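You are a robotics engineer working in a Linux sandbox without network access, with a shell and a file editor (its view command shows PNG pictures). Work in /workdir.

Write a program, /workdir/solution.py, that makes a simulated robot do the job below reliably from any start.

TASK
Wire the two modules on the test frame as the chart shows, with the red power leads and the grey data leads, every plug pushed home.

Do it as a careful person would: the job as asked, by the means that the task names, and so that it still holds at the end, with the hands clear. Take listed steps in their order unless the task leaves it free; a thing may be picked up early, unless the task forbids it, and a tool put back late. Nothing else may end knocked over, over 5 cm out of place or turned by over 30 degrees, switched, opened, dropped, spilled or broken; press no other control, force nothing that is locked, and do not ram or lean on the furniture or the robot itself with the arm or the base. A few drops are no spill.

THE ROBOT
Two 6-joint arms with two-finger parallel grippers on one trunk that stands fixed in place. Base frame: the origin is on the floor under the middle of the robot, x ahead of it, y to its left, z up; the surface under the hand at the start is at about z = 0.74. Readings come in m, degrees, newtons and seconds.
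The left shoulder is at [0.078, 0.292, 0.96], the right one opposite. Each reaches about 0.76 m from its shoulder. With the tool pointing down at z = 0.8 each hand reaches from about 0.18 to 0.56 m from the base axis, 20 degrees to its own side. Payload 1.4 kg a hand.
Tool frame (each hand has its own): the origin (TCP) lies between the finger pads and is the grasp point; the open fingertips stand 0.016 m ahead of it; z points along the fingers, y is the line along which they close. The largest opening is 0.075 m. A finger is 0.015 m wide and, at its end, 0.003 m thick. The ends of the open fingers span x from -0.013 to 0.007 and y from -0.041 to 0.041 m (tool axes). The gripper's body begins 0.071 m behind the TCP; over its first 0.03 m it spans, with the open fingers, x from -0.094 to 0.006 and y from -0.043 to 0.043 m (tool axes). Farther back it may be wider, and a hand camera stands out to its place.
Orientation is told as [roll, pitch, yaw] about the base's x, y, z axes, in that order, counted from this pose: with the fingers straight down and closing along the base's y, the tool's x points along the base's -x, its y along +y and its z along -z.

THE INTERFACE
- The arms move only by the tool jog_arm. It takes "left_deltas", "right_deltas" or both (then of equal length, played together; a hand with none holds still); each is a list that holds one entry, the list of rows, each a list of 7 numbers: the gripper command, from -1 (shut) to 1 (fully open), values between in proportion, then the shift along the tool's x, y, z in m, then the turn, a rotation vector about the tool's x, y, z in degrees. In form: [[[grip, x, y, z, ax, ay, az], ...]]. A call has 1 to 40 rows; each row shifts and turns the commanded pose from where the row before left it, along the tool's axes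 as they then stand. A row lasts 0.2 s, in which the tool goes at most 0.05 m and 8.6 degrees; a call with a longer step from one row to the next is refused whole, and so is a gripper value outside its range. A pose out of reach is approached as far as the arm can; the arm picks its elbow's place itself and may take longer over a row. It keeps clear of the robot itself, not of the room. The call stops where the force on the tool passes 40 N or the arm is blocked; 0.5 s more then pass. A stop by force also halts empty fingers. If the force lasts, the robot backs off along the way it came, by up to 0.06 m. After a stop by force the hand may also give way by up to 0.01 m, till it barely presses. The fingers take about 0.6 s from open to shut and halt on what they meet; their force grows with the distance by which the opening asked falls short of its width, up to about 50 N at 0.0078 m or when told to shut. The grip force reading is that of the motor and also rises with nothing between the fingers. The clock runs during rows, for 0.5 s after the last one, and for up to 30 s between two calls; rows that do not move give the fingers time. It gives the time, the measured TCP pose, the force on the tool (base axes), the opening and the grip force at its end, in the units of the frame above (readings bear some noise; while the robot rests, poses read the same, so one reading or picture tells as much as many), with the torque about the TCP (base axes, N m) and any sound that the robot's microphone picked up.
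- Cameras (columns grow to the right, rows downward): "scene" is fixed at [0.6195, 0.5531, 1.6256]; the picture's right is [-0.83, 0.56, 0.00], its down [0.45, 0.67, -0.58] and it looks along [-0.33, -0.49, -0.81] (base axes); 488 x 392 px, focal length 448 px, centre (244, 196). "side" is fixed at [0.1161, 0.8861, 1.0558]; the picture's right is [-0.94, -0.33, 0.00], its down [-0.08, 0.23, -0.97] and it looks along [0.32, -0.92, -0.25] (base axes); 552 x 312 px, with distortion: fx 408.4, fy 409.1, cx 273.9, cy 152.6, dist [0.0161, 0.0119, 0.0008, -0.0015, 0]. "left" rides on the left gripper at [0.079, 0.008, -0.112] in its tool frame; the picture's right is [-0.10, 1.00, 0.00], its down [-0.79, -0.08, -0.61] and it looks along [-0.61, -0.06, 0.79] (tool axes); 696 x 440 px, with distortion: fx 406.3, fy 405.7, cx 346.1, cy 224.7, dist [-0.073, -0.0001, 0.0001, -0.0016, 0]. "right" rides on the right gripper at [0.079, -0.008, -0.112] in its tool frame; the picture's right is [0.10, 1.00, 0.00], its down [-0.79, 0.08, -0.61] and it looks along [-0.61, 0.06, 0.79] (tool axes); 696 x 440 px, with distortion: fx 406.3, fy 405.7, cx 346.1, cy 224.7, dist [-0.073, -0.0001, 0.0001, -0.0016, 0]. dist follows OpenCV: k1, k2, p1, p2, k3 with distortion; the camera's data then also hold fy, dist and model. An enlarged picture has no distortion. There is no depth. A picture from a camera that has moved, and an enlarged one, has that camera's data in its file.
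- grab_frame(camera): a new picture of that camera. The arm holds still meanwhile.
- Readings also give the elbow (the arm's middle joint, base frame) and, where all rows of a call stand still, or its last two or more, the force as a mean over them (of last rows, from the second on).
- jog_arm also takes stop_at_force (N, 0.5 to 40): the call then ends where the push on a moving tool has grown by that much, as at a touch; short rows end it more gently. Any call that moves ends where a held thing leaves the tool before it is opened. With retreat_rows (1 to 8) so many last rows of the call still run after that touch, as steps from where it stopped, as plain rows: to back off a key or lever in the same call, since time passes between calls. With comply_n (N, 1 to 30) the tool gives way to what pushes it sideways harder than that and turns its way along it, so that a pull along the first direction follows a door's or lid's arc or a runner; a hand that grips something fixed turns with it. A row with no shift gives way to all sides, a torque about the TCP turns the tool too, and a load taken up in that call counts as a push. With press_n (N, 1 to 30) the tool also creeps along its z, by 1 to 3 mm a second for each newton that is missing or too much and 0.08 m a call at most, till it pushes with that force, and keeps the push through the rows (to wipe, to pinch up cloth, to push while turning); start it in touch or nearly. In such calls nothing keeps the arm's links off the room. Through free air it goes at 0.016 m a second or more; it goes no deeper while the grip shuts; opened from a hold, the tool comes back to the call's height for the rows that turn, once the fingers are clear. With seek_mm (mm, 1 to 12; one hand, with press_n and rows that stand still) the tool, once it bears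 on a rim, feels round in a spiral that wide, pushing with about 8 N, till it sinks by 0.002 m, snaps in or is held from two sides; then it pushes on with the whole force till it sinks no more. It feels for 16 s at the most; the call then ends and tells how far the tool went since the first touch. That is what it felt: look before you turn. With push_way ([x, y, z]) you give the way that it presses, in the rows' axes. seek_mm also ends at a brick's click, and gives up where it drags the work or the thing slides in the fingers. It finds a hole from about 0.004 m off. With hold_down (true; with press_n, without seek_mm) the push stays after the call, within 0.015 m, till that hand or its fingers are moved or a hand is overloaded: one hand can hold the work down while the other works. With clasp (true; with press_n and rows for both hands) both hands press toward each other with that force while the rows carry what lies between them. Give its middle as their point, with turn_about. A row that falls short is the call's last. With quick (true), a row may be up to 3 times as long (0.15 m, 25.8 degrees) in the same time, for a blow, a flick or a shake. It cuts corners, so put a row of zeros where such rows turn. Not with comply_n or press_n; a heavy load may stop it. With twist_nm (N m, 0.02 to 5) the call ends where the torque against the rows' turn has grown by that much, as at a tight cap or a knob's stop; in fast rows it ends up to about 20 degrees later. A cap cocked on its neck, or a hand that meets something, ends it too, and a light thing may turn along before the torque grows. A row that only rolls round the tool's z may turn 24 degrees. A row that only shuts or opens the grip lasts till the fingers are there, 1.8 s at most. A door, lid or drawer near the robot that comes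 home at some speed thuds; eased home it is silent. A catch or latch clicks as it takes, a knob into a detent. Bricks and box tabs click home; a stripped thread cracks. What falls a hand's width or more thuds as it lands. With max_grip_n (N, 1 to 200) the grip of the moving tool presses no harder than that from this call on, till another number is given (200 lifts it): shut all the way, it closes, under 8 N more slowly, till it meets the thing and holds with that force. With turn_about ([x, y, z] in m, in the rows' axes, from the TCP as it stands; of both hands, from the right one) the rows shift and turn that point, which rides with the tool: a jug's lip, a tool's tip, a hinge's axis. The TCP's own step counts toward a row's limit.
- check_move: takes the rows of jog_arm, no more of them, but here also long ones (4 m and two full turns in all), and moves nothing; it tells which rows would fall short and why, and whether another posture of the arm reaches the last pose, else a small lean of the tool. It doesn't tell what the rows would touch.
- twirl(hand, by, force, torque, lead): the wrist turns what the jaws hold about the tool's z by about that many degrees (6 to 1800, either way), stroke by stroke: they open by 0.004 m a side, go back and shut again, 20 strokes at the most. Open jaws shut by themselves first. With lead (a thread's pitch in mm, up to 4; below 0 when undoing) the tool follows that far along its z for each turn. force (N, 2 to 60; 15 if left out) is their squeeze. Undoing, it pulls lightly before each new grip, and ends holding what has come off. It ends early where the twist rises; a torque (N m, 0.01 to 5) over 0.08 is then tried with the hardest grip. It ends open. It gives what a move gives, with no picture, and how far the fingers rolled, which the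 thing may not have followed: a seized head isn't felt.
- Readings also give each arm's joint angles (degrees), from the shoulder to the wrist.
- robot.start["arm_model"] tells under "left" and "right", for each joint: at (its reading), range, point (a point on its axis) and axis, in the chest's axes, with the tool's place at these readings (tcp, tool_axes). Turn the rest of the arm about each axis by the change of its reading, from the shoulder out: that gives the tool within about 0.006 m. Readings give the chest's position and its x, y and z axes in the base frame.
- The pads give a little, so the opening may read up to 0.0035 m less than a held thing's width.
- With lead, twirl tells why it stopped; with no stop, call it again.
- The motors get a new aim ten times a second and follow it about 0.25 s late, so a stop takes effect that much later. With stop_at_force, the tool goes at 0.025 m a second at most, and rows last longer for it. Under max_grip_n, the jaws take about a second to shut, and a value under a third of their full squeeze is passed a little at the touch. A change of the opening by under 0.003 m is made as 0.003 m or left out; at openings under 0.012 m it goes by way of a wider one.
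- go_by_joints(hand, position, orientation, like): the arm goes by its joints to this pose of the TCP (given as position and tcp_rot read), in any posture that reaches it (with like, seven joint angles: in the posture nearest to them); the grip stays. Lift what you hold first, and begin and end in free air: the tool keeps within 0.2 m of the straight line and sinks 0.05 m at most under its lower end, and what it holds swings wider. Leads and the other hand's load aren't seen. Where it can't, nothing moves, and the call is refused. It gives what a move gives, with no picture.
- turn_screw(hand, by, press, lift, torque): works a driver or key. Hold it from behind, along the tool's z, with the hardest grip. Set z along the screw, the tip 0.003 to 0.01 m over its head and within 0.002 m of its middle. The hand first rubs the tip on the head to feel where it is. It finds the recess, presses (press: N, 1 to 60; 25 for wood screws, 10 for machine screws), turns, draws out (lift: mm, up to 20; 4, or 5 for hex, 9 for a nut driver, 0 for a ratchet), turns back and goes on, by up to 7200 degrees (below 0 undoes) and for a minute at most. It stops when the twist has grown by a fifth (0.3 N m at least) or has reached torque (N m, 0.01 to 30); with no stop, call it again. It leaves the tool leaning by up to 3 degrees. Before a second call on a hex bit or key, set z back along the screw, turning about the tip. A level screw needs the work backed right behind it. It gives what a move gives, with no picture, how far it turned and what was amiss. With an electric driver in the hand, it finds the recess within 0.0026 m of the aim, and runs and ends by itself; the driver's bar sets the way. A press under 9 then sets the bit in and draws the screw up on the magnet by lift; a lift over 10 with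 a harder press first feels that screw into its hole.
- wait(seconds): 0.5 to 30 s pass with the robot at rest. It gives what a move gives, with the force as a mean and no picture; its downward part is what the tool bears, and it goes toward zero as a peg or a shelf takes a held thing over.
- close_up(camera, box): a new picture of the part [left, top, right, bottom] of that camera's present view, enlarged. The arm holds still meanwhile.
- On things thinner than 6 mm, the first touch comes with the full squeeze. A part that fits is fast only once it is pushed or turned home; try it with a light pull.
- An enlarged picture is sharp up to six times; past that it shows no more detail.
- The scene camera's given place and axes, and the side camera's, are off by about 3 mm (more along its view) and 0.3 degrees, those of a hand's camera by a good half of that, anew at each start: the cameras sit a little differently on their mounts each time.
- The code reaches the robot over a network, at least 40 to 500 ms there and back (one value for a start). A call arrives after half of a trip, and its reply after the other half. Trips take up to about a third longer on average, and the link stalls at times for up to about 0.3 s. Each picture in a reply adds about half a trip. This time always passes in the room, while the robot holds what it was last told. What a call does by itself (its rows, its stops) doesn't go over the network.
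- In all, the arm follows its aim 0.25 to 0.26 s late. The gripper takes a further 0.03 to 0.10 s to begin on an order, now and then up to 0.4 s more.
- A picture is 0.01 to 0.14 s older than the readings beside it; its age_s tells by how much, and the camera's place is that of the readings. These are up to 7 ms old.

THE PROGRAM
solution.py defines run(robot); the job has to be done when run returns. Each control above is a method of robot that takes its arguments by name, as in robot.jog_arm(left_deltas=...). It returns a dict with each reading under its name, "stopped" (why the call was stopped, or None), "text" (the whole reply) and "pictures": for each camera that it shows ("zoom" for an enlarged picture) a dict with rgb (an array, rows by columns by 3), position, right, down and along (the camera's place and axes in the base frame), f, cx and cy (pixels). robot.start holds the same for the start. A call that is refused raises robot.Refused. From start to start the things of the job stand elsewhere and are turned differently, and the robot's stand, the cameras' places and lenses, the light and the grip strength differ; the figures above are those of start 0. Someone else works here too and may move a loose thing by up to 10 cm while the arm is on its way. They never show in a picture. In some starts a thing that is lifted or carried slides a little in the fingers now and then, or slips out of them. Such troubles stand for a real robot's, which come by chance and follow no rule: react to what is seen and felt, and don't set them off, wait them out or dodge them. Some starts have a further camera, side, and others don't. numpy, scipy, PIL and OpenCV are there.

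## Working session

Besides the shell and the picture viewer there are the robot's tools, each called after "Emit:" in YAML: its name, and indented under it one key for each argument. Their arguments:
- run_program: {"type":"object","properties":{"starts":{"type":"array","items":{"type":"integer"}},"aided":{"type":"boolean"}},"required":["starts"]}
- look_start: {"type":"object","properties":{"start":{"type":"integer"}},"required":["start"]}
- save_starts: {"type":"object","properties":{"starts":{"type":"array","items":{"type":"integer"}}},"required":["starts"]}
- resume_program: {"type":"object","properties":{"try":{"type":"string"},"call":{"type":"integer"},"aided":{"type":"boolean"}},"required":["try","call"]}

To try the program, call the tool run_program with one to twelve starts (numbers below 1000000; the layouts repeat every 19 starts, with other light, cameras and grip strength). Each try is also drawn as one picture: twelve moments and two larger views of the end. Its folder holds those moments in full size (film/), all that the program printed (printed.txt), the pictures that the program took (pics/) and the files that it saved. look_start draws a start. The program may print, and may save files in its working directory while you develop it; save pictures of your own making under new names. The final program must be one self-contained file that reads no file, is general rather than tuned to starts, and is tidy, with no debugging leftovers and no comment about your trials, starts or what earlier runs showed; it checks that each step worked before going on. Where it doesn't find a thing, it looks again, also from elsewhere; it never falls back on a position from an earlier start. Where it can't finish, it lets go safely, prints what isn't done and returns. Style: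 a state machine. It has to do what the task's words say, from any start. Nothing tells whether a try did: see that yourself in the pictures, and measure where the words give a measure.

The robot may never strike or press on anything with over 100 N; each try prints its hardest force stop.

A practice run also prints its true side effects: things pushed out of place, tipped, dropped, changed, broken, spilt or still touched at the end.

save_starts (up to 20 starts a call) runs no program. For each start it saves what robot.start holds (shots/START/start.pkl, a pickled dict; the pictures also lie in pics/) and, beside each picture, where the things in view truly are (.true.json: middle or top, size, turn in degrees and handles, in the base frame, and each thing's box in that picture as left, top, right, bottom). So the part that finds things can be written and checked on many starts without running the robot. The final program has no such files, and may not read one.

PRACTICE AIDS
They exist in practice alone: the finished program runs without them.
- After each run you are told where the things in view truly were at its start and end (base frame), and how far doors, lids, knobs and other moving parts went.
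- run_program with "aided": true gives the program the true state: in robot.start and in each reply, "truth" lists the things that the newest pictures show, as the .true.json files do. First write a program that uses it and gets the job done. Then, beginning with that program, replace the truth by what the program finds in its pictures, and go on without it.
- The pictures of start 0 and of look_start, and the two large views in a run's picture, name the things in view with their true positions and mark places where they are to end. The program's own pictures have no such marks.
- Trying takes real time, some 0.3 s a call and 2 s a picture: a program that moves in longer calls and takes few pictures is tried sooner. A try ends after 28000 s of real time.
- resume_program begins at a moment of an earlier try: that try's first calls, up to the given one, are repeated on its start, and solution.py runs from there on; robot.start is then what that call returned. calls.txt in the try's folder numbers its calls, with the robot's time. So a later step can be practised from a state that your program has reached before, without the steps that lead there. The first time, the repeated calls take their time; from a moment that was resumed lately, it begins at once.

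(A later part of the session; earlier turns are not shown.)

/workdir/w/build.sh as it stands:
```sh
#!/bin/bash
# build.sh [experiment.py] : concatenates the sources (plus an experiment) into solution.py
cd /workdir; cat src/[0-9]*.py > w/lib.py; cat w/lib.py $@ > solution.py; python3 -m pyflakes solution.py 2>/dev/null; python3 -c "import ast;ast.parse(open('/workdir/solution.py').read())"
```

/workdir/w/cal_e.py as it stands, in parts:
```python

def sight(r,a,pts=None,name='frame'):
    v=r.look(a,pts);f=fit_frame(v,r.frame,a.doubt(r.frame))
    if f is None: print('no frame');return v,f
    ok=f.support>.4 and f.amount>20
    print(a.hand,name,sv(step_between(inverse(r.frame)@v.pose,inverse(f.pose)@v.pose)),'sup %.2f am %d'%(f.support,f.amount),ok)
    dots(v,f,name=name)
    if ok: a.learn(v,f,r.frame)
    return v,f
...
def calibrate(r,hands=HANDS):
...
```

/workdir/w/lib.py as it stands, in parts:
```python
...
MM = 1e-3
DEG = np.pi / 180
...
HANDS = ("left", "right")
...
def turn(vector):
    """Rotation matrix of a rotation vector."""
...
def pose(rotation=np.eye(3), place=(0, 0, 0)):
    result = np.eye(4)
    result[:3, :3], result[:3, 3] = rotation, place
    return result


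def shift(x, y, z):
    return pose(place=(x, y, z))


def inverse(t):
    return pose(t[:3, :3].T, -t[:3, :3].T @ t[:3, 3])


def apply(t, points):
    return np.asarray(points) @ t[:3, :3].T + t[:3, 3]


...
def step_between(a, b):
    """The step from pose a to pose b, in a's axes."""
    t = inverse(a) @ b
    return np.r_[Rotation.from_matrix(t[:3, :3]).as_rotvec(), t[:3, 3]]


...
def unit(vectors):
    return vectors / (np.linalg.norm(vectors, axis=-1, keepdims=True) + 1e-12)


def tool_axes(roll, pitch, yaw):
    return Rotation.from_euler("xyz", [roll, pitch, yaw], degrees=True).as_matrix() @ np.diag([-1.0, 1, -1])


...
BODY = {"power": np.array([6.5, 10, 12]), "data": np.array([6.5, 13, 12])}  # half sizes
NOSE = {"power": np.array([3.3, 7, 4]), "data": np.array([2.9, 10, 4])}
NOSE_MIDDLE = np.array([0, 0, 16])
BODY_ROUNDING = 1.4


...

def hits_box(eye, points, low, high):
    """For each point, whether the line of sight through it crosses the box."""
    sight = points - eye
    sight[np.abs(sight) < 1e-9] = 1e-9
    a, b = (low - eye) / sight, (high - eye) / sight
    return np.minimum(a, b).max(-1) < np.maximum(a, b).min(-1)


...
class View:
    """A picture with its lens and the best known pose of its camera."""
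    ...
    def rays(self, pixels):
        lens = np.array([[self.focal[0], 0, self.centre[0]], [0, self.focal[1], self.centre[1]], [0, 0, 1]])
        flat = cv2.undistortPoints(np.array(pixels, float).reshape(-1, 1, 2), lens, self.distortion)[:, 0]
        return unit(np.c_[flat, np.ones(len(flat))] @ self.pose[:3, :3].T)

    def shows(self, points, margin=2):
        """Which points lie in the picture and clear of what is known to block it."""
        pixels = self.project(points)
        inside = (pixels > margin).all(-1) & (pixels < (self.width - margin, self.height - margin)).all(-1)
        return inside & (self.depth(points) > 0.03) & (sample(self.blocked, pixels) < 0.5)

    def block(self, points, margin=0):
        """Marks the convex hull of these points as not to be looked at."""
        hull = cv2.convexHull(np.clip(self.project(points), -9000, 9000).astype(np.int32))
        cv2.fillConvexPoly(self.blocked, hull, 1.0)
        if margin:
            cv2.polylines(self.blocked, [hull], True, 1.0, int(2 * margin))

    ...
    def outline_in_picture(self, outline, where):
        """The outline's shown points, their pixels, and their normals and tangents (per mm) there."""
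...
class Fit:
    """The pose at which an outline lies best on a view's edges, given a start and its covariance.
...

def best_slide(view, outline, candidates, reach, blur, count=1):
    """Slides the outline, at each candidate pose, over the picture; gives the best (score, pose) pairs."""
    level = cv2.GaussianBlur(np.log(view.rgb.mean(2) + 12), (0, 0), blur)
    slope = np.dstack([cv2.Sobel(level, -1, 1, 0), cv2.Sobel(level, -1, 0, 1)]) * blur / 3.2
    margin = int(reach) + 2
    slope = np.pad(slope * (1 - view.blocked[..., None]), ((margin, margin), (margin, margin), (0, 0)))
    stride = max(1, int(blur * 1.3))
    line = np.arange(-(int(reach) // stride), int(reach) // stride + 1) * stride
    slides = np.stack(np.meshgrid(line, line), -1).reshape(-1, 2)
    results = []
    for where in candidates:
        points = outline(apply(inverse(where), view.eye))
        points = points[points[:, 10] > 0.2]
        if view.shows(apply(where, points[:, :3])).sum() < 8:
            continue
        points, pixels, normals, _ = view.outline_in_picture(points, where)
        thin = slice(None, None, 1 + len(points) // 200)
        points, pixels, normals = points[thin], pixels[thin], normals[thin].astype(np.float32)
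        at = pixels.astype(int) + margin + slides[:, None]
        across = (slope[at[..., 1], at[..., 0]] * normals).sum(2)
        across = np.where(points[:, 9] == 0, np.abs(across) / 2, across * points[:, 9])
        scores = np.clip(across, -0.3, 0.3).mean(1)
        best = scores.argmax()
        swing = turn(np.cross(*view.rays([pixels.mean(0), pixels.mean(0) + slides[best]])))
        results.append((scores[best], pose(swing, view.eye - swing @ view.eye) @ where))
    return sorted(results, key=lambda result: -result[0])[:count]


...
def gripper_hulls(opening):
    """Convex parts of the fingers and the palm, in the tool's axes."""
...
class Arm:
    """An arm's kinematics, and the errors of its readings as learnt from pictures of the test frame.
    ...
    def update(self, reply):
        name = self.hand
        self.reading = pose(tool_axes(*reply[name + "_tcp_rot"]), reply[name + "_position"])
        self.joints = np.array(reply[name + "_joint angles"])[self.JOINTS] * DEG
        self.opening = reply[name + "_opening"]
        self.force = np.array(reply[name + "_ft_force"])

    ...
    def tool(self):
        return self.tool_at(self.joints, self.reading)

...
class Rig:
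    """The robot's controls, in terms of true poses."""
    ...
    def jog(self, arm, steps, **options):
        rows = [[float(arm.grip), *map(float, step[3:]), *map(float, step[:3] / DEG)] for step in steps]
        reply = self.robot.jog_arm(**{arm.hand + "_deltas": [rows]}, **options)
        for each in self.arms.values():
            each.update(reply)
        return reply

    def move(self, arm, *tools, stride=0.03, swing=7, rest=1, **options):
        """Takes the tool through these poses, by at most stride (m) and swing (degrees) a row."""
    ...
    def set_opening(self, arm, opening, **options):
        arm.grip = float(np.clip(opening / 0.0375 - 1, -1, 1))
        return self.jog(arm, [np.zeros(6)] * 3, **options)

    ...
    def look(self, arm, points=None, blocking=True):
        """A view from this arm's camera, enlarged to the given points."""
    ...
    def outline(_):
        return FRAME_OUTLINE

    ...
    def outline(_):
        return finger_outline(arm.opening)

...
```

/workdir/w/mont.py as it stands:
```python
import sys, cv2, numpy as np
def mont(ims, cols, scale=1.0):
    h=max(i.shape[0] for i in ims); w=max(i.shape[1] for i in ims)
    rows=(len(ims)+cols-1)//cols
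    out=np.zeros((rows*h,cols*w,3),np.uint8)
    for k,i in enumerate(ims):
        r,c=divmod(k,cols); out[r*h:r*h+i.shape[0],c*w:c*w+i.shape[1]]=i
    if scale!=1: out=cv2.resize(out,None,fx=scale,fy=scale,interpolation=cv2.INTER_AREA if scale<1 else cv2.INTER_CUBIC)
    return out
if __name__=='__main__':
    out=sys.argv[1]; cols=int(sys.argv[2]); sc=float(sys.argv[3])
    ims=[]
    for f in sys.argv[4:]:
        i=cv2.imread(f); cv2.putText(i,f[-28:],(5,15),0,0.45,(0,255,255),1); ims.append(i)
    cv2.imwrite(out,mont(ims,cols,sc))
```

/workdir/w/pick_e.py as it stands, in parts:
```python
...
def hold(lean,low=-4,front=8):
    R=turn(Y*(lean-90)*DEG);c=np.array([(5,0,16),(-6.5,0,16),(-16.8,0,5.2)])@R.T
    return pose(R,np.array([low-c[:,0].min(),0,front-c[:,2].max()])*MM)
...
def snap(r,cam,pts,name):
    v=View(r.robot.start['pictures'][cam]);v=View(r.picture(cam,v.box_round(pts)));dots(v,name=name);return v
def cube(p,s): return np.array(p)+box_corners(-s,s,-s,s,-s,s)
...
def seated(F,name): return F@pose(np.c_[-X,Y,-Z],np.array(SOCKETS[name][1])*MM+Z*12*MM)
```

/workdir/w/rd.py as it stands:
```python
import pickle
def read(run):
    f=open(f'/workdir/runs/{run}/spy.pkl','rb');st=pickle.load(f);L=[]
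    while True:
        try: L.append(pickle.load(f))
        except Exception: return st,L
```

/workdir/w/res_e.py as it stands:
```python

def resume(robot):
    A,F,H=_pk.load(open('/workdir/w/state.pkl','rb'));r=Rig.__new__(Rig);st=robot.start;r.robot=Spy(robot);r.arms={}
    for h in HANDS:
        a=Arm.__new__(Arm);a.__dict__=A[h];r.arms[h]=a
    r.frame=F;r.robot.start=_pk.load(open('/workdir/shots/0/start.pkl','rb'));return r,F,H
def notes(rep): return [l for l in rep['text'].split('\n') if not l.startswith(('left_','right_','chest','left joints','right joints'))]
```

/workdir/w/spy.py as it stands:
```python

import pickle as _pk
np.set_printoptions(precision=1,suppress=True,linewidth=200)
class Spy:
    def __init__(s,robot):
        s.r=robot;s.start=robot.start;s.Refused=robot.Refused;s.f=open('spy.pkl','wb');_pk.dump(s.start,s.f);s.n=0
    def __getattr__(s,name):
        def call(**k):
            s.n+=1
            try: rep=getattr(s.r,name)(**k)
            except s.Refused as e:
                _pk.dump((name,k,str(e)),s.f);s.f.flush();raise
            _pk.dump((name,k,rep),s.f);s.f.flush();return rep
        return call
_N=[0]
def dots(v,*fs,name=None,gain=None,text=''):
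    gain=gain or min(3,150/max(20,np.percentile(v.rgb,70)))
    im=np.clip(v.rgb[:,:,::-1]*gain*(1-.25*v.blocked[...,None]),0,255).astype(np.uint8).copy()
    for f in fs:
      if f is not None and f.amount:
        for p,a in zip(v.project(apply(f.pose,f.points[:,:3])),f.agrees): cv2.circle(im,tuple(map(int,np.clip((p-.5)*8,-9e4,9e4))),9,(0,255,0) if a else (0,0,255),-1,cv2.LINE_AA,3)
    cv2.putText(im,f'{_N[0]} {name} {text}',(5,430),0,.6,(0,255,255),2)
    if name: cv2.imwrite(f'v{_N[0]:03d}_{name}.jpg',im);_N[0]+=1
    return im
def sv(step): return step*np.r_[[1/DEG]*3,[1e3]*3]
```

```bash
cd /workdir && python3 w/mont.py w/a.png 4 .6 runs/012_start0/v0*.jpg
```

```text
(no output)
```

View /workdir/w/a.png

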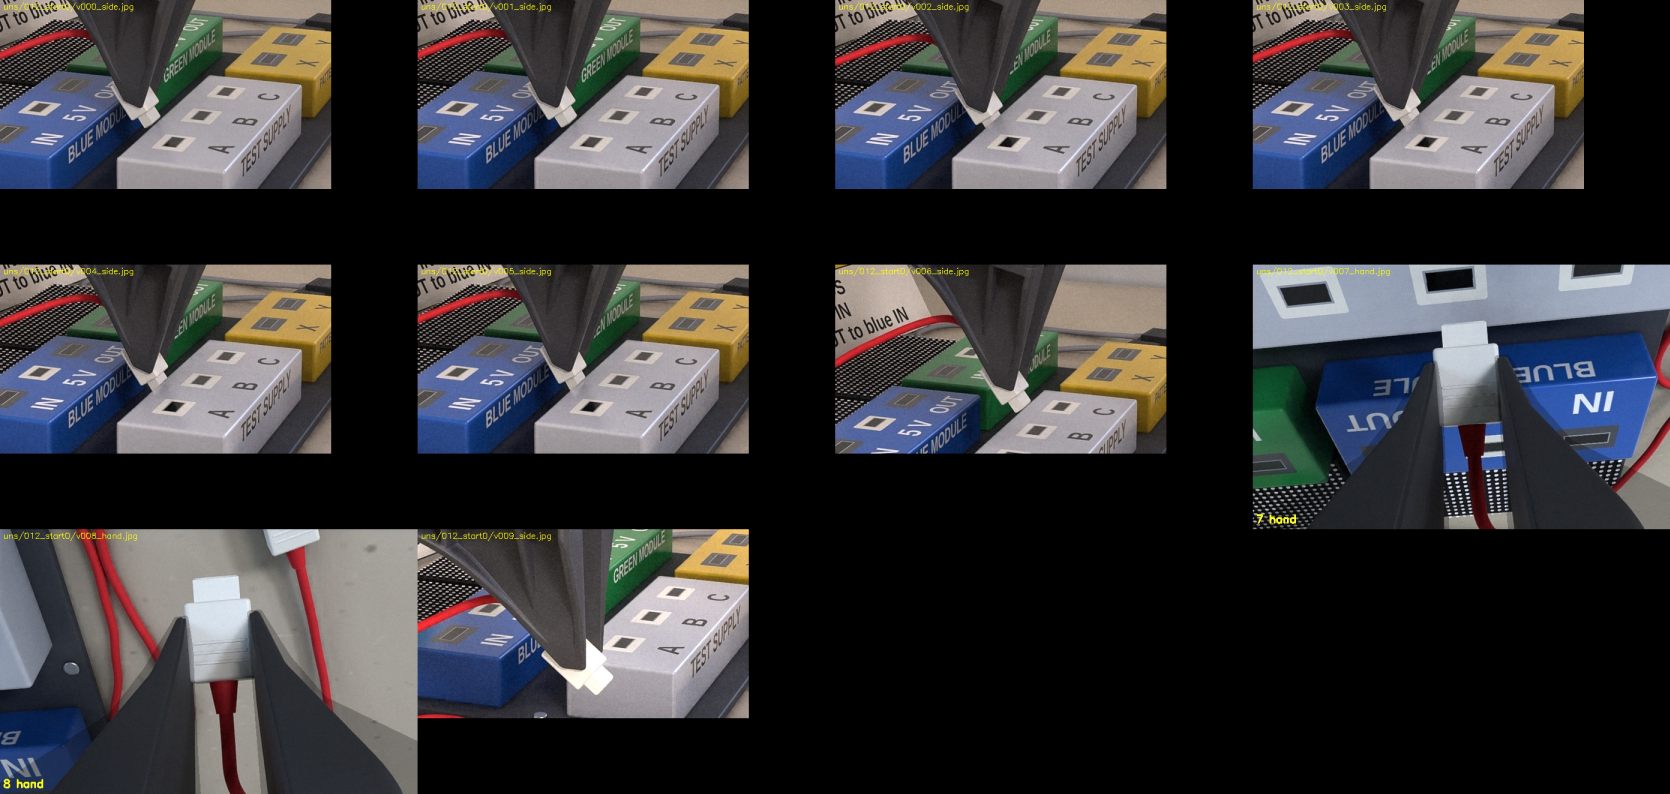

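```bash
cd /workdir && cat > w/e6.py <<'E'

def run(robot):
    r,F,H=resume(robot);a=r.arms['left'];H=inverse(hold(37))
    c=H@shift(.001,0,-.003)   # grip centre in tool
    c=c[:3,3]
    def at(x,z,th): return F@pose(tool_axes(0,th,0),np.array([x,75,z])*MM)@shift(*-c)
    def show(t,rep): print(t,(inverse(F)@a.tool@shift(*c))[:3,3]*1e3,rep['left_tcp_rot'],a.force,a.opening,rep['left_gripper_force'],notes(rep)[1:])
    W=apply(F,(.025,.075,.05))
    r.move(a,shift(0,0,.03)@a.tool,at(42,80,-18),at(42,52,-18),stride=.015);snap(r,'side',cube(W,20),'side')
    show('light',r.jog(a,[np.zeros(6)]*5,max_grip_n=1));snap(r,'side',cube(W,20),'side')
    show('push',r.move(a,at(22,52,-18),stride=.002));snap(r,'side',cube(W,20),'side')
    for k in range(2):
        rep=robot.wait(seconds=1);a.update(rep);show('wait',rep)
    show('zero',r.jog(a,[np.zeros(6)]*3));snap(r,'side',cube(W,20),'side')
    show('push',r.move(a,at(20,52,-18),stride=.002));snap(r,'side',cube(W,20),'side')
    show('hard',r.jog(a,[np.zeros(6)]*5,max_grip_n=200))
    r.move(a,at(35,55,-18),at(35,80,-18),stride=.01);snap(r,'side',cube(W+Z*.03,20),'side');dots(r.look(a,cube(a.tool[:3,3],25)),name='hand')
    r.move(a,F@pose(tool_axes(0,0,0),(-.02,.24,.09)));dots(r.look(a,cube(a.tool[:3,3],25)),name='hand');snap(r,'side',cube(a.tool[:3,3],20),'side')
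    _pk.dump(({h:r.arms[h].__dict__ for h in HANDS},F,H),open('/workdir/w/state2.pkl','wb'));print('calls',r.robot.n)
E
w/build.sh w/spy.py w/cal_e.py w/pick_e.py w/res_e.py w/e6.py
```

```text
(no output)
```

Emit:
resume_program:
  try: "010_start0"
  call: 40

```text
start 0: the program ran to its end; ended at 92 s after 19 calls; force stops 0; side effects: tw red0 b is still touched; picture: runs/013_start0/film.png
truly, at the start (base frame, m): red power lead middle [0.411, 0.375, 0.743]; power plug middle [0.296, 0.388, 0.746], turned -86.0 degrees; power plug middle [0.299, 0.346, 0.746], turned -86.0 degrees; red power lead middle [0.39, 0.228, 0.743]; power plug middle [0.293, 0.249, 0.746], turned -116.0 degrees; power plug middle [0.274, 0.212, 0.746], turned -116.0 degrees; grey data lead middle [0.495, -0.204, 0.743]; data plug middle [0.387, -0.182, 0.746], turned -99.0 degrees; data plug middle [0.381, -0.223, 0.746], turned -99.0 degrees; grey data lead middle [0.336, -0.208, 0.744]; data plug middle [0.247, -0.153, 0.746], turned -64.0 degrees; data plug middle [0.266, -0.19, 0.746], turned -64.0 degrees; wiring chart middle [0.71, -0.032, 0.873], turned -102.0 degrees
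truly, at the end (base frame, m): red power lead middle [0.447, 0.319, 0.801]; power plug middle [0.337, 0.308, 0.749], turned -73.0 degrees; power plug middle [0.36, 0.279, 0.815], turned -90.0 degrees; red power lead middle [0.39, 0.228, 0.743]; power plug middle [0.293, 0.249, 0.746], turned -116.0 degrees; power plug middle [0.274, 0.212, 0.746], turned -116.0 degrees; grey data lead middle [0.495, -0.204, 0.743]; data plug middle [0.387, -0.182, 0.746], turned -99.0 degrees; data plug middle [0.381, -0.223, 0.746], turned -99.0 degrees; grey data lead middle [0.336, -0.208, 0.744]; data plug middle [0.247, -0.153, 0.746], turned -64.0 degrees; data plug middle [0.266, -0.19, 0.746], turned -64.0 degrees; power supply middle [0.525, 0.625, 0.755], turned -87.0 degrees
light [43.6 75.6 52.4] [0.0, -14.2, 3.1] [ 1.1 -1.2 -1. ] 0.0198 4.8 []
push [33.1 74.4 53.5] [-0.3, -16.8, 2.9] [1.3 1.6 0.5] 0.0198 5.0 []
wait [33.  74.3 53.8] [-0.3, -16.8, 3.0] [ 1.8  0.5 -0.1] 0.0198 4.1 []
wait [32.9 74.3 53.8] [-0.3, -16.7, 3.0] [ 1.1  1.2 -0.3] 0.0198 4.2 []
zero [32.8 74.2 53.8] [-0.3, -16.7, 3.0] [1.  1.3 0. ] 0.0198 4.5 []
push [23.3 73.9 53.8] [0.2, -14.6, 3.2] [2.8 0.7 1.5] 0.0198 4.5 []
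hard [23.2 74.  53.8] [0.2, -14.4, 3.2] [1.1 1.9 1.1] 0.019 46.9 []
calls 17
```

```bash
cd /workdir && python3 w/mont.py w/a.png 4 .6 runs/013_start0/v00[1-8]*.jpg
```

```text
(no output)
```

View /workdir/w/a.png

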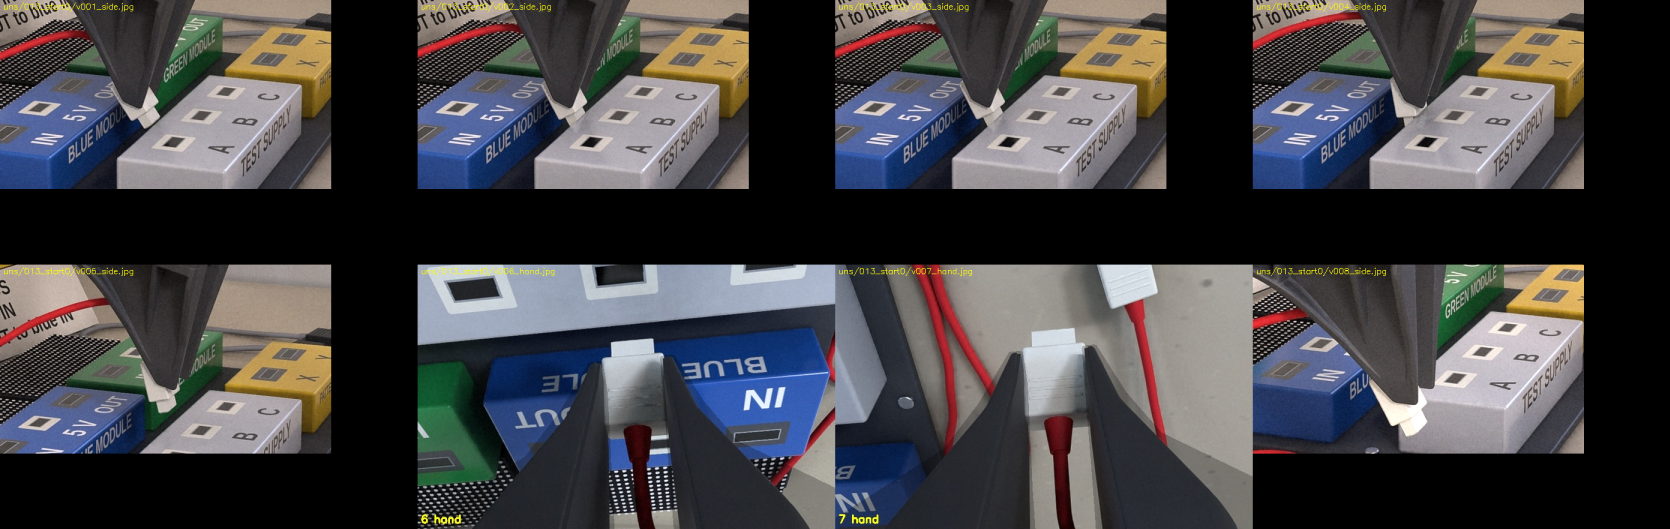

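```bash
cd /workdir && cat > w/e7.py <<'E'

def run(robot):
    r=Rig(Spy(robot));calibrate(r,['left']);a=r.arms['left'];F=r.frame
    a.grip=-1
    r.move(a,pose(tool_axes(0,0,0),(.3,.45,.82)))
    for b in(0,-35):
        T=pose(tool_axes(0,b,0),(.3,.45,.756))
        r.move(a,shift(0,0,.012)@T,stride=.02)
        rep=r.move(a,shift(0,0,-.008)@T,stride=.002,stop_at_force=4,rest=0)
        R0=a.reading.copy();q0=a.joints.copy();d=R0[:3,:3].T@-Z
        def go(t,mm,n=1):
            rep=r.jog(a,[np.r_[0,0,0,d*mm*MM/n]]*n+[np.zeros(6)]*3);print(b,t,(a.reading[:3,3]-R0[:3,3])*1e3,(a.joints-q0)/DEG,a.force,rep['stopped'] or '')
        for k in range(5): go('step%d'%(4*k+4),4)
        go('zero',0)
        go('back',-20,5);go('zero',0)
        go('all20',20,5);go('back',-20,5)
        r.move(a,shift(0,0,.03)@T,stride=.02)
E
w/build.sh w/spy.py w/cal_e.py w/pick_e.py w/res_e.py w/e7.py; sed -i 's/^    print(a.hand,name,sv/    if VERB: print(a.hand,name,sv/; s/^def sight/VERB=0\ndef sight/; s/;print(.margin %.0f.%(a.aim(T,a.joints)\[2\]\/DEG),end=. .)//' w/cal_e.py; w/build.sh w/spy.py w/cal_e.py w/pick_e.py w/res_e.py w/e7.py
```

```text
(no output)
```

Emit:
run_program:
  starts: [0]

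```text
start 0: the program ran to its end; ended at 87 s after 45 calls; force stops 4, the hardest at 58 N; side effects: none; picture: runs/014_start0/film.png
truly, at the start (base frame, m): red power lead middle [0.411, 0.375, 0.743]; power plug middle [0.296, 0.388, 0.746], turned -86.0 degrees; power plug middle [0.299, 0.346, 0.746], turned -86.0 degrees; red power lead middle [0.39, 0.228, 0.743]; power plug middle [0.293, 0.249, 0.746], turned -116.0 degrees; power plug middle [0.274, 0.212, 0.746], turned -116.0 degrees; grey data lead middle [0.495, -0.204, 0.743]; data plug middle [0.387, -0.182, 0.746], turned -99.0 degrees; data plug middle [0.381, -0.223, 0.746], turned -99.0 degrees; grey data lead middle [0.336, -0.208, 0.744]; data plug middle [0.247, -0.153, 0.746], turned -64.0 degrees; data plug middle [0.266, -0.19, 0.746], turned -64.0 degrees; wiring chart middle [0.71, -0.032, 0.873], turned -102.0 degrees
truly, at the end (base frame, m): red power lead middle [0.411, 0.375, 0.743]; power plug middle [0.296, 0.388, 0.746], turned -86.0 degrees; power plug middle [0.299, 0.346, 0.746], turned -86.0 degrees; red power lead middle [0.39, 0.228, 0.743]; power plug middle [0.293, 0.249, 0.746], turned -116.0 degrees; power plug middle [0.274, 0.212, 0.746], turned -116.0 degrees; grey data lead middle [0.495, -0.204, 0.743]; data plug middle [0.387, -0.182, 0.746], turned -99.0 degrees; data plug middle [0.381, -0.223, 0.746], turned -99.0 degrees; grey data lead middle [0.336, -0.208, 0.744]; data plug middle [0.247, -0.153, 0.746], turned -64.0 degrees; data plug middle [0.266, -0.19, 0.746], turned -64.0 degrees; hub board middle [0.435, 0.625, 0.75], turned -87.0 degrees; power supply middle [0.525, 0.625, 0.755], turned -87.0 degrees
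frame [369.7  37.3 740. ] 0.043912123265778064 0.9863731656184487
fingers [-0.   0.1  0.   3.2 -0.5  0.2] 0.975609756097561
[ 0.4  0.2 -0.5 -3.3  0.8 -3.   0.   0.5 -0.3  5.7  0.8  0. ] [ 0.1 -0.6  0.1 -7.8 -2.1 -2.9] [-0.  -0.2  0.  -2.7  0.2 -0.5]
0 step4 [-0.4  0.3 -0.4] [-0.1  0.2  0.  -0.2  0.1  0. ] [-0.5 -1.2 10.8] 
0 step8 [-0.8  0.5 -0.9] [ 0.   0.4 -0.2  0.   0.3  0.1] [-0.4 -1.3 20.4] 
0 step12 [-3.5 -0.5 -2.4] [ 0.1  0.8 -0.2  0.4  0.6  0.3] [ 1.5 -1.3 28.5] 
0 step16 [-4.9 -1.4 -4.8] [ 0.1  1.4 -0.3  0.5  0.7  0.3] [ 1.1 -1.5 33.6] 
0 step20 [-3.5 -1.1 -0.3] [ 0.3  0.8 -0.7  1.3  0.8  0.5] [ 1.2 -1.1 16.7] stopped in row 2 (left hand): the force on the tool passed its limit at 46 N (the readings are from after the stop); the commanded pose is now the measured one
0 zero [-3.4 -1.2 -0.3] [ 0.3  0.8 -0.7  1.3  0.8  0.5] [ 2.4 -0.6 15.6] 
0 back [-4.5 -1.8 13.8] [ 0.2 -1.5 -1.1  4.3  0.8  0.5] [ 0.1  0.8 -1. ] 
0 zero [-4.5 -1.7 13.8] [ 0.2 -1.5 -1.1  4.3  0.8  0.5] [-0.3 -0.8 -0.9] 
0 all20 [-5.9 -2.2 -0.1] [ 0.2  0.7 -0.4  1.6  0.8  0.5] [-1.2 -1.  14.9] 
0 back [-4.3 -1.9 13.4] [ 0.3 -1.4 -1.1  4.2  0.8  0.5] [ 0.4  0.6 -0.7] 
-35 step4 [ 0.3 -0.5 -1.3] [ 0.   0.4  0.  -0.3 -0.1  0. ] [-12.2  -2.3  29.2] 
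-35 step8 [ 0.2 -0.6 -1. ] [-0.1  0.3  0.1 -0.4 -0.2  0.2] [-9.5 -2.2 22.2] stopped in row 3 (left hand): the force on the tool passed its limit at 53 N (the readings are from after the stop); the commanded pose is now the measured one
-35 step12 [ 0.2 -0.6 -0.9] [-0.5  0.4  0.1 -0.5 -0.8  0.3] [-9.  -3.3 21.3] stopped in row 3 (left hand): the force on the tool passed its limit at 43 N (the readings are from after the stop); the commanded pose is now the measured one
-35 step16 [-1.5 -1.8 -3.9] [-0.6  1.1  0.2 -0.7 -1.1  0.3] [-15.1  -1.1  34.8] 
-35 step20 [ 0.  -0.4 -1.3] [-1.1  0.5  1.  -2.3 -1.8  0. ] [-12.1  -1.9  24.2] stopped in row 2 (left hand): the force on the tool passed its limit at 58 N (the readings are from after the stop); the commanded pose is now the measured one
-35 zero [ 0.3 -0.6 -1. ] [-1.1  0.6  0.2 -0.7 -1.8  0.3] [-11.5  -2.6  22.7] 
-35 back [-1.4 -0.9 15.4] [-0.9 -4.  -0.7  5.4 -1.3  0.2] [-0.2 -0.8  0.2] 
-35 zero [-1.4 -0.8 15.4] [-0.9 -4.  -0.7  5.4 -1.3  0.2] [-0.1  0.  -0.1] 
-35 all20 [-1.4 -1.8 -0.7] [-1.   0.4 -0.1  0.6 -1.6  0.2] [-10.   -1.8  24.1] 
-35 back [-0.9 -1.4 16. ] [-0.7 -4.2 -0.7  5.4 -1.2  0.3] [-0.2  1.  -2.4]
```

```bash
cd /workdir && python3 w/mont.py w/a.png 2 1 runs/013_start0/v00[678]*.jpg runs/012_start0/v008*.jpg
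```

```text
(no output)
```

View /workdir/w/a.png

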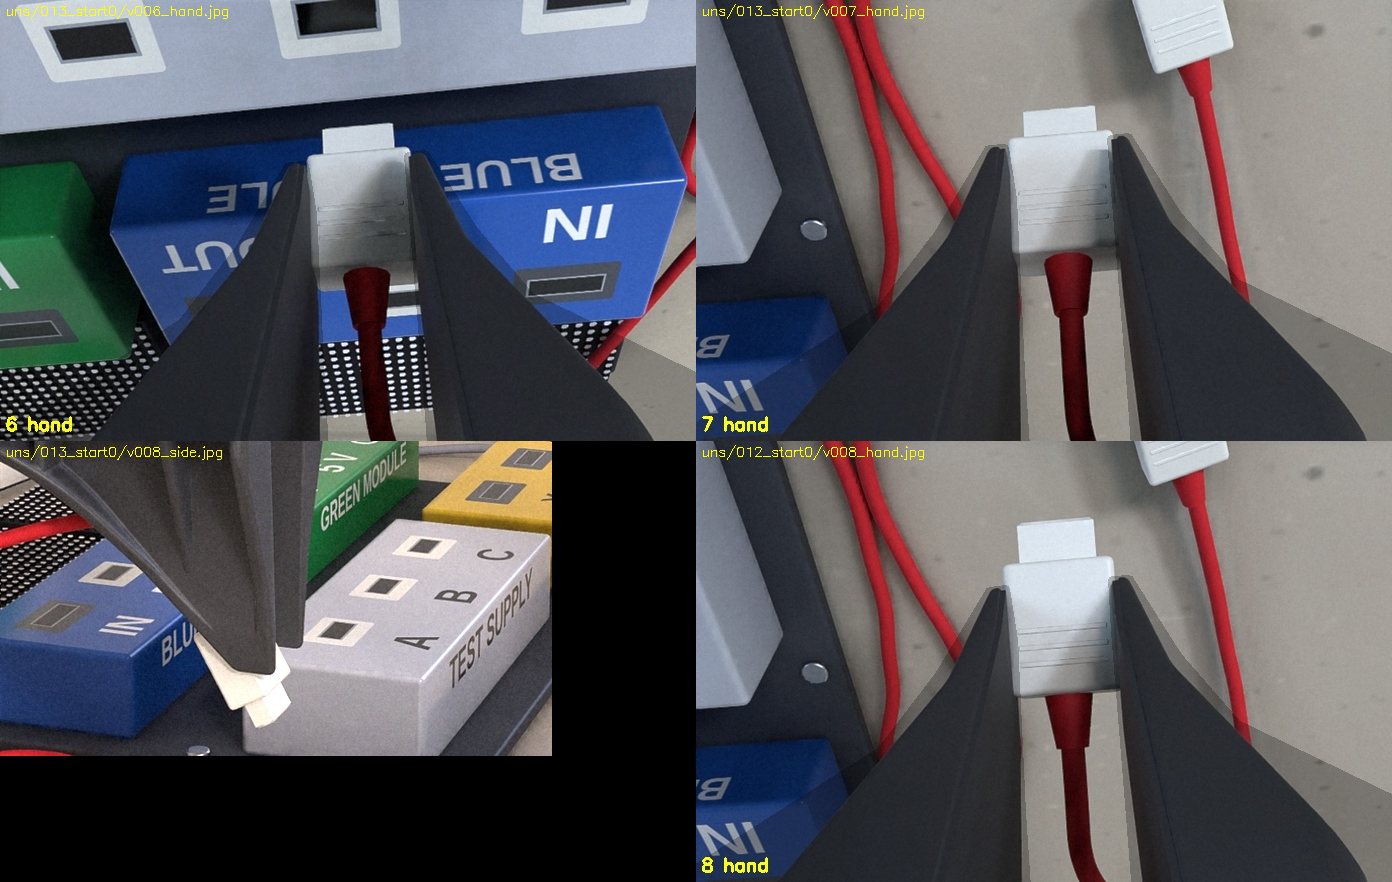

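```bash
cd /workdir && ls runs/011_start0/film | head -30; python3 - <<'E'
import cv2,sys,glob
sys.path.insert(0,'w')
from mont import mont
a=cv2.imread(glob.glob('runs/010_start0/v012*')[0])[170:290,230:480];b=cv2.imread(glob.glob('runs/010_start0/v013*')[0])[160:340,200:480]
cv2.imwrite('w/a.png',mont([cv2.resize(a,None,fx=3,fy=3,interpolation=cv2.INTER_CUBIC),cv2.resize(b,None,fx=2.5,fy=2.5,interpolation=cv2.INTER_CUBIC)],2))
E
```

```text
00_0s.png
01_8s.png
02_25s.png
03_30s.png
04_38s.png
05_45s.png
06_55s.png
07_64s.png
08_70s.png
09_79s.png
10_85s.png
11_86s.png
```

View /workdir/w/a.png

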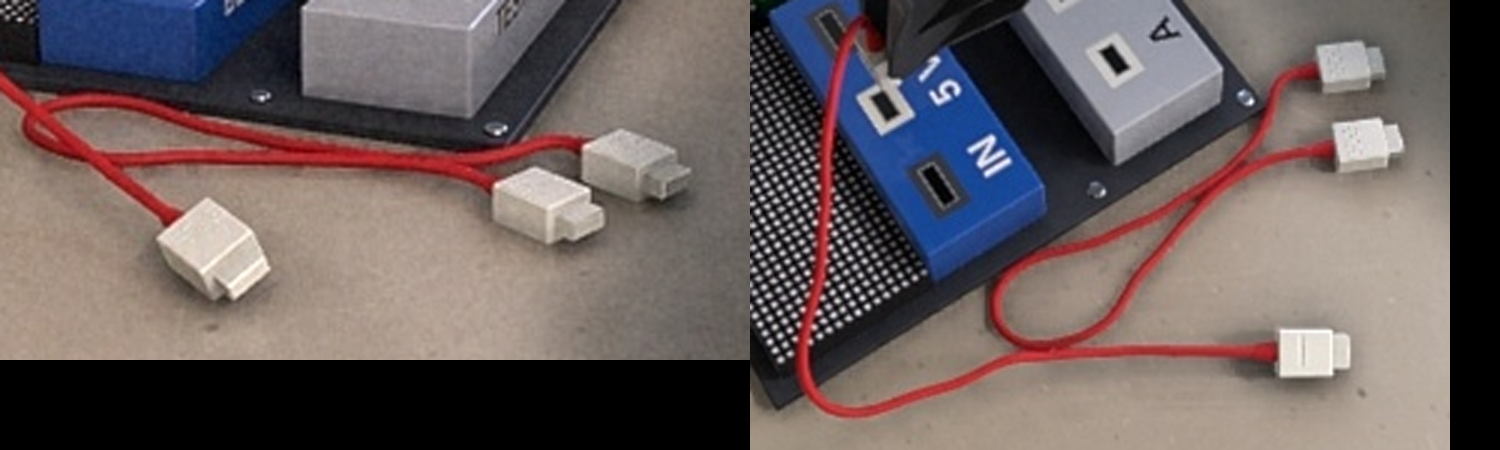

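```bash
cd /workdir && python3 - <<'E'
s=open('src/20_shapes.py').read()
s=s[:s.index('def hits_box')]+'''def hidden_by_box(eye, points, low, high):
    """For each point, whether the box lies between it and the eye."""
    sight = points - eye
    sight[np.abs(sight) < 1e-9] = 1e-9
    a, b = (low - eye) / sight, (high - eye) / sight
    enters, leaves = np.minimum(a, b).max(-1), np.maximum(a, b).min(-1)
    return (enters < leaves) & (enters < 1)


def box_edges(middle, half, rounding, spacing):
    """Points on a rounded box's twelve edges, with their directions and their two faces' normals."""
    rows, inner = [], half - rounding
    for axis, u, v in itertools.product(range(3), (-1, 1), (-1, 1)):
        along, first, second = np.eye(3)[axis], u * np.eye(3)[axis - 1], v * np.eye(3)[axis - 2]
        count = max(2, round(2 * inner[axis] / spacing))
        for s in ((np.arange(count) + 0.5) / count * 2 - 1) * (inner[axis] - 0.4):
            rows.append([middle + s * along + (first + second) * inner, along, first, second])
    return np.array(rows)


PLUG_EDGES = {kind: (box_edges(np.zeros(3), BODY[kind], BODY_ROUNDING, 1.3),
                     box_edges(NOSE_MIDDLE, NOSE[kind], NOSE_ROUNDING, 1.3)) for kind in BODY}


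def box_outline(edges, rounding, eye):
    """The edges of a rounded box that face the eye: place, direction, normal, and whether on its rim."""
    places, along, first, second = edges.transpose(1, 0, 2)
    facing = [((eye - places) * face).sum(1) for face in (first, second)]
    rim = facing[0] * facing[1] <= 0
    normal = unit(np.cross(places - eye, along))
    normal *= np.sign((normal * (first + second)).sum(1) + 1e-9)[:, None]
    places = places + rounding * np.where(rim[:, None], normal, unit(first + second))
    crease = np.minimum(*facing) > 0.2 * np.linalg.norm(eye)
    return np.c_[places, along, normal, rim][rim | crease]


def boot_outline(eye):
    """The sides of the cable's boot and the far half of its foot, as box_outline gives them."""
    toward = unit(eye * (1, 1, 0))
    side, rows = np.cross(Z, toward), []
    for sign, part in itertools.product((-1, 1), np.linspace(0.1, 0.9, 7)):
        radius = BOOT_RADII[0] + part * (BOOT_RADII[1] - BOOT_RADII[0])
        rows.append([*(sign * radius * side - Z * (12 + part * BOOT_LENGTH)), *Z, *(sign * side), 1])
    if eye[2] < -0.25 * np.linalg.norm(eye):
        for angle in np.linspace(-1.1, 1.1, 7):
            outward = np.cos(angle) * toward + np.sin(angle) * side
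            rows.append([*(BOOT_RADII[0] * outward - Z * 12), *np.cross(Z, outward), *outward, 1])
    return np.array(rows)


def plug_outline(kind, eye):
    """The plug's edges as seen from a point given in its own axes."""
    eye, body, nose = eye / MM, BODY[kind], NOSE[kind]
    shell = box_outline(PLUG_EDGES[kind][0], BODY_ROUNDING, eye)
    shell = shell[~hidden_by_box(eye, shell[:, :3], np.array([-4, -4, -24]), np.array([4, 4, -12.5]))]
    shell = shell[~hidden_by_box(eye, shell[:, :3], NOSE_MIDDLE - nose, NOSE_MIDDLE + nose)]
    tip = box_outline(PLUG_EDGES[kind][1], NOSE_ROUNDING, eye)
    rest = np.vstack([tip[tip[:, 2] > 13], boot_outline(eye)])
    points = np.vstack([shell, rest[~hidden_by_box(eye, rest[:, :3], 0.3 - body, body - 0.3)]])
    return np.c_[points[:, :3] * MM, points[:, 3:9], np.zeros(len(points)), 0.25 + 0.75 * points[:, 9]]
'''
s=s.replace("BODY_ROUNDING = 1.4\n","BODY_ROUNDING, NOSE_ROUNDING = 1.4, 0.6\nBOOT_RADII, BOOT_LENGTH = (4.2, 2.9), 10\n")
open('src/20_shapes.py','w').write(s)

s=open('src/30_view.py').read()
a=s.index('def best_slide')
s=s[:a]+'''def edge_maps(view, blur, margin):
    """For each of twelve directions, how much of a clean edge across it each pixel shows (0 to 1)."""
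    level = cv2.GaussianBlur(np.log(view.rgb + 12), (0, 0), blur)
    grey = level.mean(2, keepdims=True)
    level = np.dstack([grey, (level - grey) * 1.5])
    gx, gy = (cv2.Sobel(level, -1, *order) * blur / 3.2 for order in ((1, 0), (0, 1)))
    xx, yy, xy = (gx * gx).sum(2), (gy * gy).sum(2), (gx * gy).sum(2)
    size = np.sqrt(xx + yy) + 1e-6
    weight = np.minimum(size / 0.25, 1) ** 0.7 * (1 - view.blocked) / size ** 2
    maps = [np.maximum(weight * ((xx - yy) * np.cos(angle) + 2 * xy * np.sin(angle) - 0.3 * size ** 2) / 0.7, 0)
            for angle in np.arange(12) * np.pi / 6]
    return np.pad(np.array(maps, np.float32), ((0, 0), (margin, margin), (margin, margin)))


def best_slide(view, outline, candidates, reach, blur, count=1):
    """Slides the outline, at each candidate pose, over the picture; gives the best (score, pose) pairs."""
    margin, stride = int(reach) + 2, max(1, int(blur * 1.2))
    maps = edge_maps(view, blur, margin)
    line = np.arange(-(int(reach) // stride), int(reach) // stride + 1) * stride
    slides = np.stack(np.meshgrid(line, line), -1).reshape(-1, 2)
    jumps, results = slides @ (1, maps.shape[2]), []
    for where in candidates:
        points = outline(apply(inverse(where), view.eye))
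        points = points[points[:, 10] > 0.2]
        if view.shows(apply(where, points[:, :3])).sum() < 8:
            continue
        points, pixels, normals, _ = view.outline_in_picture(points, where)
        thin = slice(None, None, 1 + len(points) // 200)
        weights, pixels, normals = points[thin, 10].astype(np.float32), pixels[thin], normals[thin]
        layers = np.round(np.arctan2(normals[:, 1], normals[:, 0]) * 12 / np.pi).astype(int) % 12
        at = np.ravel_multi_index((layers, *(pixels.astype(int) + margin).T[::-1]), maps.shape)
        scores = maps.ravel()[at + jumps[:, None]] @ weights / (weights.sum() + 10)
        best = scores.argmax()
        swing = turn(np.cross(*view.rays([pixels.mean(0), pixels.mean(0) + slides[best]])))
        results.append((scores[best], pose(swing, view.eye - swing @ view.eye) @ where))
    return sorted(results, key=lambda result: -result[0])[:count]
'''
open('src/30_view.py','w').write(s)
E
w/build.sh; cd w; cat > t6.py <<'E'
from lib import *
exec(open('spy.py').read());exec(open('pick_e.py').read())
from rd import read
from mont import mont
import time
A,F,H=_pk.load(open('state2.pkl','rb'));a=Arm.__new__(Arm);a.__dict__=A['left']
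ims=[]
for run in('013_start0','012_start0'):
  st,L=read(run)
  for n,k,r in L:
    if k.get('camera')=='left':
        v=View(r['pictures']['zoom'],a.mount)
        for h in gripper_hulls(.019): v.block(h,1)
        ol=lambda e:plug_outline('power',e);mm=v.focal[0]*MM/.15;t=time.time()
        C=[shift(-.6*d,0,.007+.8*d)@pose(turn(Y*(90-al)*DEG)) for al in range(30,111,5) for d in(-.004,0,.004)]
        b=best_slide(v,ol,C,9*mm,.4*mm,5)
        cov=np.diag(np.r_[1*DEG,10*DEG,1*DEG,.005,.0007,.005]**2)
        fs=[]
        for s,T in b:
            E=T.copy();E[1,3]=0;f=Fit(v,ol,T,cov,np.array([1.6,1.1,.7,.5])*mm,E);fs.append(f)
            print('%.2f'%s,'alpha %.1f'%(np.arctan2(f.pose[2,2],f.pose[0,2])/DEG),f.pose[:3,3]*1e3,'%.2f %.0f'%(f.support,f.amount),sv(np.sqrt(np.diag(f.covariance))))
        print(time.time()-t)
        ims.append(dots(v,max(fs,key=lambda f:f.support))[40:340,200:500])
cv2.imwrite('a.png',mont(ims,4,1.2))
E
python3 t6.py
```

```text
0.61 alpha 64.9 [-5.4  0.3 11.2] 0.85 53 [0.2 0.7 0.7 0.9 0.1 0.6]
0.57 alpha 64.9 [-5.3  0.3 11.1] 0.85 53 [0.2 0.6 0.7 0.9 0.1 0.6]
0.57 alpha 65.1 [-5.1  0.3 10.9] 0.85 53 [0.2 0.7 0.7 0.9 0.1 0.6]
0.55 alpha 65.0 [-5.2  0.3 10.9] 0.85 53 [0.2 0.7 0.7 0.9 0.1 0.6]
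0.50 alpha 65.2 [-5.   0.3 10.6] 0.85 53 [0.2 0.7 0.7 0.9 0.1 0.6]
0.3372819423675537
0.57 alpha 65.9 [-6.5  0.1 13.5] 0.77 47 [0.2 0.5 0.7 0.5 0.1 0.3]
0.57 alpha 62.3 [-8.2  0.  15.7] 0.86 53 [0.2 0.5 0.7 0.6 0.1 0.4]
0.53 alpha 65.9 [-6.4  0.1 13.5] 0.80 49 [0.2 0.5 0.7 0.5 0.1 0.3]
0.47 alpha 63.9 [-6.8  0.2 13.3] 0.86 54 [0.1 0.7 0.7 1.  0.1 0.6]
0.47 alpha 65.0 [-5.6  0.3 11.6] 0.78 48 [0.2 0.7 0.7 1.  0.1 0.7]
0.3174154758453369
0.60 alpha 40.6 [-3.6  0.1 14.2] 0.94 59 [0.1 0.7 0.7 0.4 0.1 0.1]
0.59 alpha 40.6 [-3.6  0.1 14.2] 0.92 58 [0.1 0.7 0.7 0.4 0.1 0.1]
0.56 alpha 40.5 [-3.6  0.1 14.1] 0.93 65 [0.1 0.7 0.7 0.4 0.  0.1]
0.56 alpha 40.6 [-3.6  0.1 14. ] 0.94 60 [0.1 0.7 0.7 0.4 0.1 0.1]
0.54 alpha 40.5 [-3.6  0.1 14.1] 0.92 59 [0.1 0.7 0.7 0.4 0.1 0.1]
0.31430840492248535
0.62 alpha 40.8 [-3.7  0.1 14.4] 0.89 56 [0.2 0.7 0.7 0.4 0.1 0.1]
0.60 alpha 40.7 [-3.7  0.1 14.4] 0.94 59 [0.2 0.7 0.7 0.4 0.1 0.1]
0.59 alpha 40.8 [-3.7  0.1 14.3] 0.92 58 [0.2 0.7 0.7 0.4 0.1 0.1]
0.57 alpha 40.7 [-3.7  0.1 14.3] 0.92 58 [0.2 0.7 0.7 0.4 0.1 0.1]
0.56 alpha 40.7 [-3.7  0.1 14.4] 0.94 59 [0.2 0.7 0.7 0.4 0.1 0.1]
0.31230854988098145
```

View /workdir/w/a.png

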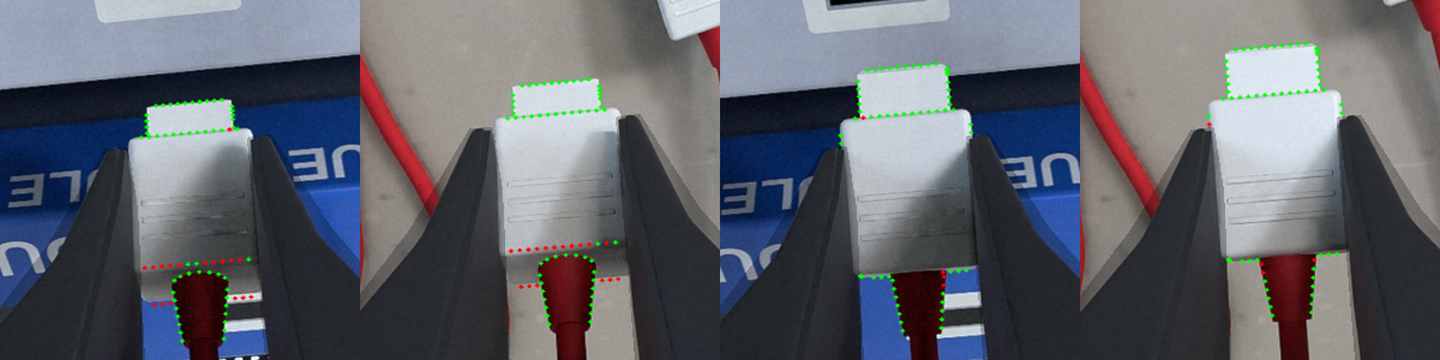

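```bash
cd /workdir && sed -i "s#def resume(robot):#def resume(robot,name='state'):#; s#open('/workdir/w/state.pkl','rb')#open(f'/workdir/w/{name}.pkl','rb')#" w/res_e.py && cat > w/e8.py <<'E'

def run(robot):
    r,F,H=resume(robot,'state2');a=r.arms['left'];H=pose(turn(Y*27*DEG),(-.0065,0,.0133));S=seated(F,'blue 5 V')
    def show(t,rep): print(t,sv(step_between(S,a.tool@H)),a.force,rep['left_ft_torque'],a.opening,notes(rep)[1:])
    def pics(): dots(r.look(a,cube(S[:3,3],18)),name='hand');snap(r,'side',cube(S[:3,3],20),'side')
    show('over',r.move(a,shift(0,0,.05)@S@inverse(H),shift(0,0,.02)@S@inverse(H),stride=.02))
    global VERB;VERB=1
    sight(r,a)
    show('over',r.move(a,shift(0,0,.013)@S@inverse(H),stride=.005))
    pics()
    show('touch',r.move(a,shift(0,0,-.004)@S@inverse(H),stride=.002,stop_at_force=4,rest=0))
    pics()
    show('seek',r.jog(a,[np.zeros(6)]*5,press_n=20,seek_mm=4,push_way=H[:3,2].tolist()))
    pics()
    show('open',r.set_opening(a,.032))
    r.move(a,shift(-.02,0,.04)@a.tool,stride=.01)
    pics()
E
w/build.sh w/spy.py w/cal_e.py w/pick_e.py w/res_e.py w/e8.py; tail -3 runs/013_start0/calls.txt
```

```text
57 91.1 s jog_arm
58 91.3 s close_up
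59 91.5 s close_up
```

Emit:
resume_program:
  try: "013_start0"
  call: 57

```text
start 0: the program ran to its end; ended at 107 s after 15 calls; force stops 0; side effects: none; picture: runs/015_start0/film.png
truly, at the start (base frame, m): red power lead middle [0.411, 0.375, 0.743]; power plug middle [0.296, 0.388, 0.746], turned -86.0 degrees; power plug middle [0.299, 0.346, 0.746], turned -86.0 degrees; red power lead middle [0.39, 0.228, 0.743]; power plug middle [0.293, 0.249, 0.746], turned -116.0 degrees; power plug middle [0.274, 0.212, 0.746], turned -116.0 degrees; grey data lead middle [0.495, -0.204, 0.743]; data plug middle [0.387, -0.182, 0.746], turned -99.0 degrees; data plug middle [0.381, -0.223, 0.746], turned -99.0 degrees; grey data lead middle [0.336, -0.208, 0.744]; data plug middle [0.247, -0.153, 0.746], turned -64.0 degrees; data plug middle [0.266, -0.19, 0.746], turned -64.0 degrees; wiring chart middle [0.71, -0.032, 0.873], turned -102.0 degrees
truly, at the end (base frame, m): red power lead middle [0.511, 0.198, 0.78]; power plug middle [0.39, 0.278, 0.75], turned -107.0 degrees; power plug middle [0.472, 0.122, 0.789], turned -90.0 degrees; red power lead middle [0.39, 0.228, 0.743]; power plug middle [0.293, 0.249, 0.746], turned -116.0 degrees; power plug middle [0.274, 0.212, 0.746], turned -116.0 degrees; grey data lead middle [0.495, -0.204, 0.743]; data plug middle [0.387, -0.182, 0.746], turned -99.0 degrees; data plug middle [0.381, -0.223, 0.746], turned -99.0 degrees; grey data lead middle [0.336, -0.208, 0.744]; data plug middle [0.247, -0.153, 0.746], turned -64.0 degrees; data plug middle [0.266, -0.19, 0.746], turned -64.0 degrees; wiring chart middle [0.71, -0.032, 0.873], turned -102.0 degrees
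over [  0.2   0.7   0.8   2.   -0.4 -21.3] [-0.2 -0.3  0.7] [-0.03, 0.0, -0.05] 0.019 []
left frame [ 0.1 -0.1 -0.1 -0.1 -0.2 -0.2] sup 0.96 am 107 True
over [  0.1   0.1  -0.1   1.    0.3 -10.7] [-2.3  1.6  0.5] [-0.02, 0.03, -0.04] 0.019 []
touch [ 0.2  0.1 -0.   0.8 -0.1 -8.6] [0.3 0.1 0.4] [0.0, 0.01, 0.01] 0.019 ["stopped in row 4 (left hand): the force on the tool changed by as much as was asked; the commanded pose now lies on the row's line, as far along as the tool got"]
seek [-0.4 -0.8 -0.4  0.5  1.3 -0.9] [-1.7  0.5  2.3] [0.02, -0.01, 0.0] 0.019 ['the left tool went since the first touch: [-0.0005, -0.0005, -0.0067]', 'heard: snap', 'stopped in row 5 (left hand): it sank and bears again, or is held from two sides; the commanded pose is now the measured one']
open [-0.4 -0.9 -0.4  0.5  1.2 -0.7] [-1.2  0.6  2.9] [0.02, 0.01, -0.02] 0.032 []
```

```bash
cd /workdir && python3 w/mont.py w/a.png 4 .6 runs/015_start0/v00[1-8]*.jpg
```

```text
(no output)
```

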